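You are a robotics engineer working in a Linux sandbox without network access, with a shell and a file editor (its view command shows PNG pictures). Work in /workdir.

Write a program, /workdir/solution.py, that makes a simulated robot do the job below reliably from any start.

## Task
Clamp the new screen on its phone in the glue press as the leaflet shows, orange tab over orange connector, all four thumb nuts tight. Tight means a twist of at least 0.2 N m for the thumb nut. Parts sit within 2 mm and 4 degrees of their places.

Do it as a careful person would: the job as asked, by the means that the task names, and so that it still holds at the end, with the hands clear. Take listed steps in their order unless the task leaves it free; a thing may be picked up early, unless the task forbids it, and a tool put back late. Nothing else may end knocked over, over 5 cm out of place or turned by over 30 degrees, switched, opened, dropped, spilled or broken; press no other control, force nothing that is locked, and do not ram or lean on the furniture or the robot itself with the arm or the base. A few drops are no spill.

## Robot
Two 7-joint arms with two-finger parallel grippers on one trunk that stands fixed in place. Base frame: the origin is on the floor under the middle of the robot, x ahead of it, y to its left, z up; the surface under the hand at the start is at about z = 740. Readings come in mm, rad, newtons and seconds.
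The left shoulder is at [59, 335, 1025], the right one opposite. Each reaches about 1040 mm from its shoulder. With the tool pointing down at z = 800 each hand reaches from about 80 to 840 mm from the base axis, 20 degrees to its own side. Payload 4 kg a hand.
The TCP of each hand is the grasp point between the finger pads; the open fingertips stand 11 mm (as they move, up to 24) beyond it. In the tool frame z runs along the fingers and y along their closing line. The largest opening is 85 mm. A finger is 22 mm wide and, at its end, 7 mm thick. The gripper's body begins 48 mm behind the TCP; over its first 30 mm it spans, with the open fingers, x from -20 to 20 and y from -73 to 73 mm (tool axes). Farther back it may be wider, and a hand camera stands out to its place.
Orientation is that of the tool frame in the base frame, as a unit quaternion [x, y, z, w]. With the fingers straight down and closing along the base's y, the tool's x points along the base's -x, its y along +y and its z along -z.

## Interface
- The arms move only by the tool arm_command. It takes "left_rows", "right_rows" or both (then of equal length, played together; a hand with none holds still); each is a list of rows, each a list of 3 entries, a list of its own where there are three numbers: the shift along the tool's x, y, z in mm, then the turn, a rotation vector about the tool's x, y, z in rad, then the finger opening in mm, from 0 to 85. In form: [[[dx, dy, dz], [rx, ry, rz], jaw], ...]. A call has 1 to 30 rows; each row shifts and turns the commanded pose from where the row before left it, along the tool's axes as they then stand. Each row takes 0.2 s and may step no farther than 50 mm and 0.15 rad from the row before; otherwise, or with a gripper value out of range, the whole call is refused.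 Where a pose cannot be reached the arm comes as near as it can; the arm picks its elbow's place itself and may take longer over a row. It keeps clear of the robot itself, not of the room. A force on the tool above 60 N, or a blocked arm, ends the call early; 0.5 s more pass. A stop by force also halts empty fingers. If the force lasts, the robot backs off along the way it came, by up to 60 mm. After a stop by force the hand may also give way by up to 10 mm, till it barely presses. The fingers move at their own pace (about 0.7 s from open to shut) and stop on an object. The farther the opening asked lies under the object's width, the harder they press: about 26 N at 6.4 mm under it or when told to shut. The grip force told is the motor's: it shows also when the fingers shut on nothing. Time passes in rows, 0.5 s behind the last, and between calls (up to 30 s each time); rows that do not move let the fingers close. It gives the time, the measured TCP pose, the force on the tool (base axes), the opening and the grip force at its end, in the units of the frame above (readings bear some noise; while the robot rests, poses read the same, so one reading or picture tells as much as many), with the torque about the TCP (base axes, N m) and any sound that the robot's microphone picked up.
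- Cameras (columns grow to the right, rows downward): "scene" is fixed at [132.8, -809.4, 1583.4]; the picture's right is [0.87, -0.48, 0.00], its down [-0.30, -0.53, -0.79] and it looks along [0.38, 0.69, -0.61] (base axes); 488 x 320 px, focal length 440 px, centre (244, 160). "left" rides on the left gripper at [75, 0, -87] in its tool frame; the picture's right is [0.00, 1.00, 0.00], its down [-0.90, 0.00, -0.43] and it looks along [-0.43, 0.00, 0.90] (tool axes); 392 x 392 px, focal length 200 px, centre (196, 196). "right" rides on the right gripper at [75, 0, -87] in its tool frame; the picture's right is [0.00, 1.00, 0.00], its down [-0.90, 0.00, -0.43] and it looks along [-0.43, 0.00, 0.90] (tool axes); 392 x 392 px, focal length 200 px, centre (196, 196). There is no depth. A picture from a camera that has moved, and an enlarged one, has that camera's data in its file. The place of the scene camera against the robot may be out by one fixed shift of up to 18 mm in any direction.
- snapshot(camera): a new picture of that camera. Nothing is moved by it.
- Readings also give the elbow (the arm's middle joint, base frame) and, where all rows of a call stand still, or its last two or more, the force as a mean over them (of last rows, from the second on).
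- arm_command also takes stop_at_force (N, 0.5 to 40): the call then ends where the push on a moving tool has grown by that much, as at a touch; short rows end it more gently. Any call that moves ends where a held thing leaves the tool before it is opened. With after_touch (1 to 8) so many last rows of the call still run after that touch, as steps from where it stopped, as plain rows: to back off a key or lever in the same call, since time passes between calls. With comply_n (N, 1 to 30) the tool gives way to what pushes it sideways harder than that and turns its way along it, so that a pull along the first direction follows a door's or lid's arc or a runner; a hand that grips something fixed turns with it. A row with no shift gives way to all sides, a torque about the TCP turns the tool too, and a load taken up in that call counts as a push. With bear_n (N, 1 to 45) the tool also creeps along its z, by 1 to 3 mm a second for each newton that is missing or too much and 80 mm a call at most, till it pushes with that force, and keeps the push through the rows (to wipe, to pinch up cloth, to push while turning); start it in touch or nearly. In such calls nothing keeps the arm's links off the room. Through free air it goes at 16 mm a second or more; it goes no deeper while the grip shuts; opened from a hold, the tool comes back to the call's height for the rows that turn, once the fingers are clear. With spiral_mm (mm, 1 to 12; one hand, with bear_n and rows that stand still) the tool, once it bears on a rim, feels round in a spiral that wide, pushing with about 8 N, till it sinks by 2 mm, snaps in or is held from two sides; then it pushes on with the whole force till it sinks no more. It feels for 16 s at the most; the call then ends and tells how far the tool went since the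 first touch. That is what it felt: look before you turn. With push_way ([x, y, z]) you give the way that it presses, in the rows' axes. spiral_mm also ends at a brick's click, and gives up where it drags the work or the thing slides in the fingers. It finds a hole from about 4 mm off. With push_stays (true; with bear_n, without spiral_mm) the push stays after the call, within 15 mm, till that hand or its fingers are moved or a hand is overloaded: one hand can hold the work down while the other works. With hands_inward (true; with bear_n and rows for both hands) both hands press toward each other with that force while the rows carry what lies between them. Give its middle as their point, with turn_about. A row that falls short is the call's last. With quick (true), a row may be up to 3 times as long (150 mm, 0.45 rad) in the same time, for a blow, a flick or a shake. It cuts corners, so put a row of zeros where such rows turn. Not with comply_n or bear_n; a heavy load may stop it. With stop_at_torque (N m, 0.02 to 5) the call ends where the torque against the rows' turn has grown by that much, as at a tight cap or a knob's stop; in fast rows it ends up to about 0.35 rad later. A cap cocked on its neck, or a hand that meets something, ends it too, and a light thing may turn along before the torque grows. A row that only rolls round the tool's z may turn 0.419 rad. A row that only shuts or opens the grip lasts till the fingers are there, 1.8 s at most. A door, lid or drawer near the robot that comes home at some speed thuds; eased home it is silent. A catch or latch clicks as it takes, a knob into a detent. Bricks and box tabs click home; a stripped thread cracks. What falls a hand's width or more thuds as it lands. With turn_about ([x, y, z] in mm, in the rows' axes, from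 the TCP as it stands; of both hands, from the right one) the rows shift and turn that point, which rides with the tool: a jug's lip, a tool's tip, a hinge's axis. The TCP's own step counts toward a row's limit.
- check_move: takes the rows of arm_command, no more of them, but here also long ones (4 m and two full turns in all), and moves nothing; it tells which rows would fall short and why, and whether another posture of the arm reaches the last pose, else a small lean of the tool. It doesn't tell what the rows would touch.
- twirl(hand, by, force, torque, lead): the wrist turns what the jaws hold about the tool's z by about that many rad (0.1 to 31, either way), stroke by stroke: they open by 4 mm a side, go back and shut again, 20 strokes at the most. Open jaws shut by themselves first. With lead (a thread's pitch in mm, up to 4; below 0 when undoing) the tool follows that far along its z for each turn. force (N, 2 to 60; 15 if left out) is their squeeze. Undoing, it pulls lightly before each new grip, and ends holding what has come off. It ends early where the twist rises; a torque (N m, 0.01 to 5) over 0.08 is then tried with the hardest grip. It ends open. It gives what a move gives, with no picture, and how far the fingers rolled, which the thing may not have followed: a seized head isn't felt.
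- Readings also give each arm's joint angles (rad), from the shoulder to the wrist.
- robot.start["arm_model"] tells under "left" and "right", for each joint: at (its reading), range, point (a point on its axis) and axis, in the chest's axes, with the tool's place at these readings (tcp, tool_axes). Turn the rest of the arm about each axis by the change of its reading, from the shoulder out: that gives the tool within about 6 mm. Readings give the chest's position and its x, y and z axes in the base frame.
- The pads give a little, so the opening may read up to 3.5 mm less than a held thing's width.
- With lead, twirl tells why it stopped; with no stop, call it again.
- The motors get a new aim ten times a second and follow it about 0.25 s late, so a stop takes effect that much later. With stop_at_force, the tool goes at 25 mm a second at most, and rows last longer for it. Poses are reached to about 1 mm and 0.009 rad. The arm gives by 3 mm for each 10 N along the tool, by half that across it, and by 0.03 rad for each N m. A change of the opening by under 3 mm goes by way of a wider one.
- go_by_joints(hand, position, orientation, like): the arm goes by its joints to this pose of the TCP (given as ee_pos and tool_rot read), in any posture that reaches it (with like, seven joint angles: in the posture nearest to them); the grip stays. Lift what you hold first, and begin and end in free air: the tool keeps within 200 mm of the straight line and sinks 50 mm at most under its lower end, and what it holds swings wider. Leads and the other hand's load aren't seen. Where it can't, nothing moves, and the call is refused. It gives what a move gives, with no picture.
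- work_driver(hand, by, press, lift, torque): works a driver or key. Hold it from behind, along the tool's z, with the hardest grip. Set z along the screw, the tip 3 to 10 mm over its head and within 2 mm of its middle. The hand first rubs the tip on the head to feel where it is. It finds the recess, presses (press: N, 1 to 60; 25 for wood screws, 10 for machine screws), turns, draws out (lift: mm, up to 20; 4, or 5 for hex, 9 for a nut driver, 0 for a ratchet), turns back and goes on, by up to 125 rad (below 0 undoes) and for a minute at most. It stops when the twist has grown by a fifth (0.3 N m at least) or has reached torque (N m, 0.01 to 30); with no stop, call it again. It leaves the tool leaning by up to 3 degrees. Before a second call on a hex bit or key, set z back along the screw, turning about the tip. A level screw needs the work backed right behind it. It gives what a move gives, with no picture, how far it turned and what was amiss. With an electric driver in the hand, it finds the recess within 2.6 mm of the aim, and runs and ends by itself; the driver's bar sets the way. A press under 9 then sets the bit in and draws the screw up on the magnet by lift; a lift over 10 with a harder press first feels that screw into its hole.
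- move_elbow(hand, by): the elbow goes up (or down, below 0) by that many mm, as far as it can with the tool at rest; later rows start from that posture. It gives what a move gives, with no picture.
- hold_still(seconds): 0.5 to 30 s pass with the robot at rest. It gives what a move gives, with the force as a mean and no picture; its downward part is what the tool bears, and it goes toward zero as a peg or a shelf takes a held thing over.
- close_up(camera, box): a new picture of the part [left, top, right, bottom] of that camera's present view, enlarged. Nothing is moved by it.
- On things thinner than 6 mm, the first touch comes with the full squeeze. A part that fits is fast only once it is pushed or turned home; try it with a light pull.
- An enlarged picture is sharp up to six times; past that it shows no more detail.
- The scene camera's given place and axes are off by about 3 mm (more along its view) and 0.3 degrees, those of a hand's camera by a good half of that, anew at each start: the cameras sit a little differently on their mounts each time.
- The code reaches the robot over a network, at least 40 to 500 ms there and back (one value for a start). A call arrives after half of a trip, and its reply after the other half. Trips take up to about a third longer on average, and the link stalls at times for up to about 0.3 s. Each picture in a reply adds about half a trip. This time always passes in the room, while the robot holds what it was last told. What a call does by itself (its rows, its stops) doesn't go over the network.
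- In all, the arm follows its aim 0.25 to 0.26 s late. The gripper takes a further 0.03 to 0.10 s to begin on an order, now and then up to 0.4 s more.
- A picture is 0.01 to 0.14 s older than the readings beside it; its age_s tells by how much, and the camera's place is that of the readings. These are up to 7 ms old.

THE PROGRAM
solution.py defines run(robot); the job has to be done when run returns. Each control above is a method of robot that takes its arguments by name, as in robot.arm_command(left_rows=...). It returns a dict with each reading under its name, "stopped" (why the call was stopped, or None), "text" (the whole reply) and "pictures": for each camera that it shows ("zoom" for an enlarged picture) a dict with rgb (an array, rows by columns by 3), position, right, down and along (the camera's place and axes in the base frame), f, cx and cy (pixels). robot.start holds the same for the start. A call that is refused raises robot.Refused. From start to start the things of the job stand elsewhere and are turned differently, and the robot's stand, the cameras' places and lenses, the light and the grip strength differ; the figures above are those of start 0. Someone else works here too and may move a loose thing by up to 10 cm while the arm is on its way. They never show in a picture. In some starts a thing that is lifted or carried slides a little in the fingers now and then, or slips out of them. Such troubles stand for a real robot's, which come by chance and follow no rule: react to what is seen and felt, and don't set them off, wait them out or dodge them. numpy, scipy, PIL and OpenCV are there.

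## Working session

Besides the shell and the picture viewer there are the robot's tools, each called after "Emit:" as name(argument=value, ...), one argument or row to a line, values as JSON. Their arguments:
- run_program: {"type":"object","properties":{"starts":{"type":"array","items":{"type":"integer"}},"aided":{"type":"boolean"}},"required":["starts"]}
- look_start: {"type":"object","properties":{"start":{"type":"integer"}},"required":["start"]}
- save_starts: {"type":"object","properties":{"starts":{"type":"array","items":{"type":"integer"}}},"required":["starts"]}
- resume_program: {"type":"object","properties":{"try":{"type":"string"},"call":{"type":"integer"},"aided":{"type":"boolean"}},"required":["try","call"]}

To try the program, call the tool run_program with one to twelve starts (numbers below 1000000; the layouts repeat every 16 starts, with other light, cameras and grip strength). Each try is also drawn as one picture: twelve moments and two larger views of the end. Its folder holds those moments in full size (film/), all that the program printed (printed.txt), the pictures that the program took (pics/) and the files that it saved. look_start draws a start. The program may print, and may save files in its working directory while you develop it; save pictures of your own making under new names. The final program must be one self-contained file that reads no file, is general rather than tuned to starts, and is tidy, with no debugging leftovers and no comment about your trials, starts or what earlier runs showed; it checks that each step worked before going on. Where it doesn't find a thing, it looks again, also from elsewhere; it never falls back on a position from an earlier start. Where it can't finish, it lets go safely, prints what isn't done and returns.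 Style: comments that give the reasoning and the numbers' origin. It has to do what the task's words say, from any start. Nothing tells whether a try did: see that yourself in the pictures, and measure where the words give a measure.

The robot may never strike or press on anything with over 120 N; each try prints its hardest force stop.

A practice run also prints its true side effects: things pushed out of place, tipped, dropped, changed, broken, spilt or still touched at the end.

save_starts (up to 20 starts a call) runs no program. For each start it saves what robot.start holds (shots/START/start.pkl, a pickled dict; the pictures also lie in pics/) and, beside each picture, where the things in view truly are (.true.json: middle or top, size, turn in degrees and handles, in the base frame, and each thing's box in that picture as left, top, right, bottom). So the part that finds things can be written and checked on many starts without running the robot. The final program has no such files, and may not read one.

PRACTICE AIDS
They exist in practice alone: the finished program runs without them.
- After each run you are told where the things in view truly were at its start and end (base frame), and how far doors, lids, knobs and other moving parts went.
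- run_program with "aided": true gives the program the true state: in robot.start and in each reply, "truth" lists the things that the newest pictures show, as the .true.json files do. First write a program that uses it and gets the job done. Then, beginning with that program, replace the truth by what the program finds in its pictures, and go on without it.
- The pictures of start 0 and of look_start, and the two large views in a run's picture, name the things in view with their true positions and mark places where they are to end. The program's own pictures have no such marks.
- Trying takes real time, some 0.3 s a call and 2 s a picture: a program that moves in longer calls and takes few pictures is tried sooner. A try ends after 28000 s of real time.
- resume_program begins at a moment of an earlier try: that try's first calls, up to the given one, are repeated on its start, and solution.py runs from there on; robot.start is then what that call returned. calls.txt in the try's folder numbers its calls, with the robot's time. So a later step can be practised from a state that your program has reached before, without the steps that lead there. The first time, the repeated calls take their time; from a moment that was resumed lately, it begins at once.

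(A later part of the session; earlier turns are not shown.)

View /workdir/runs/040_start176/film.png

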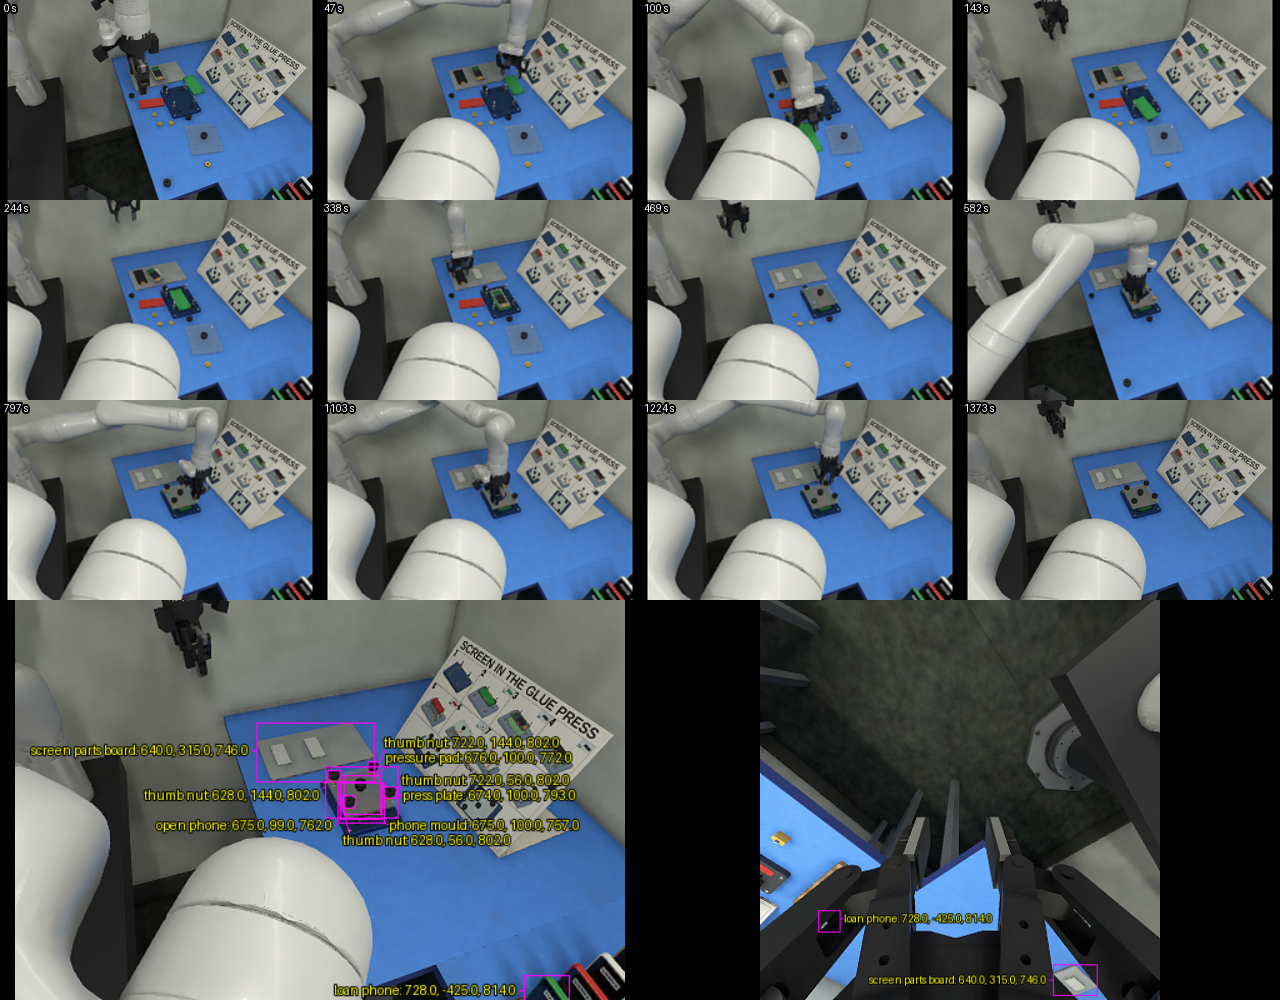

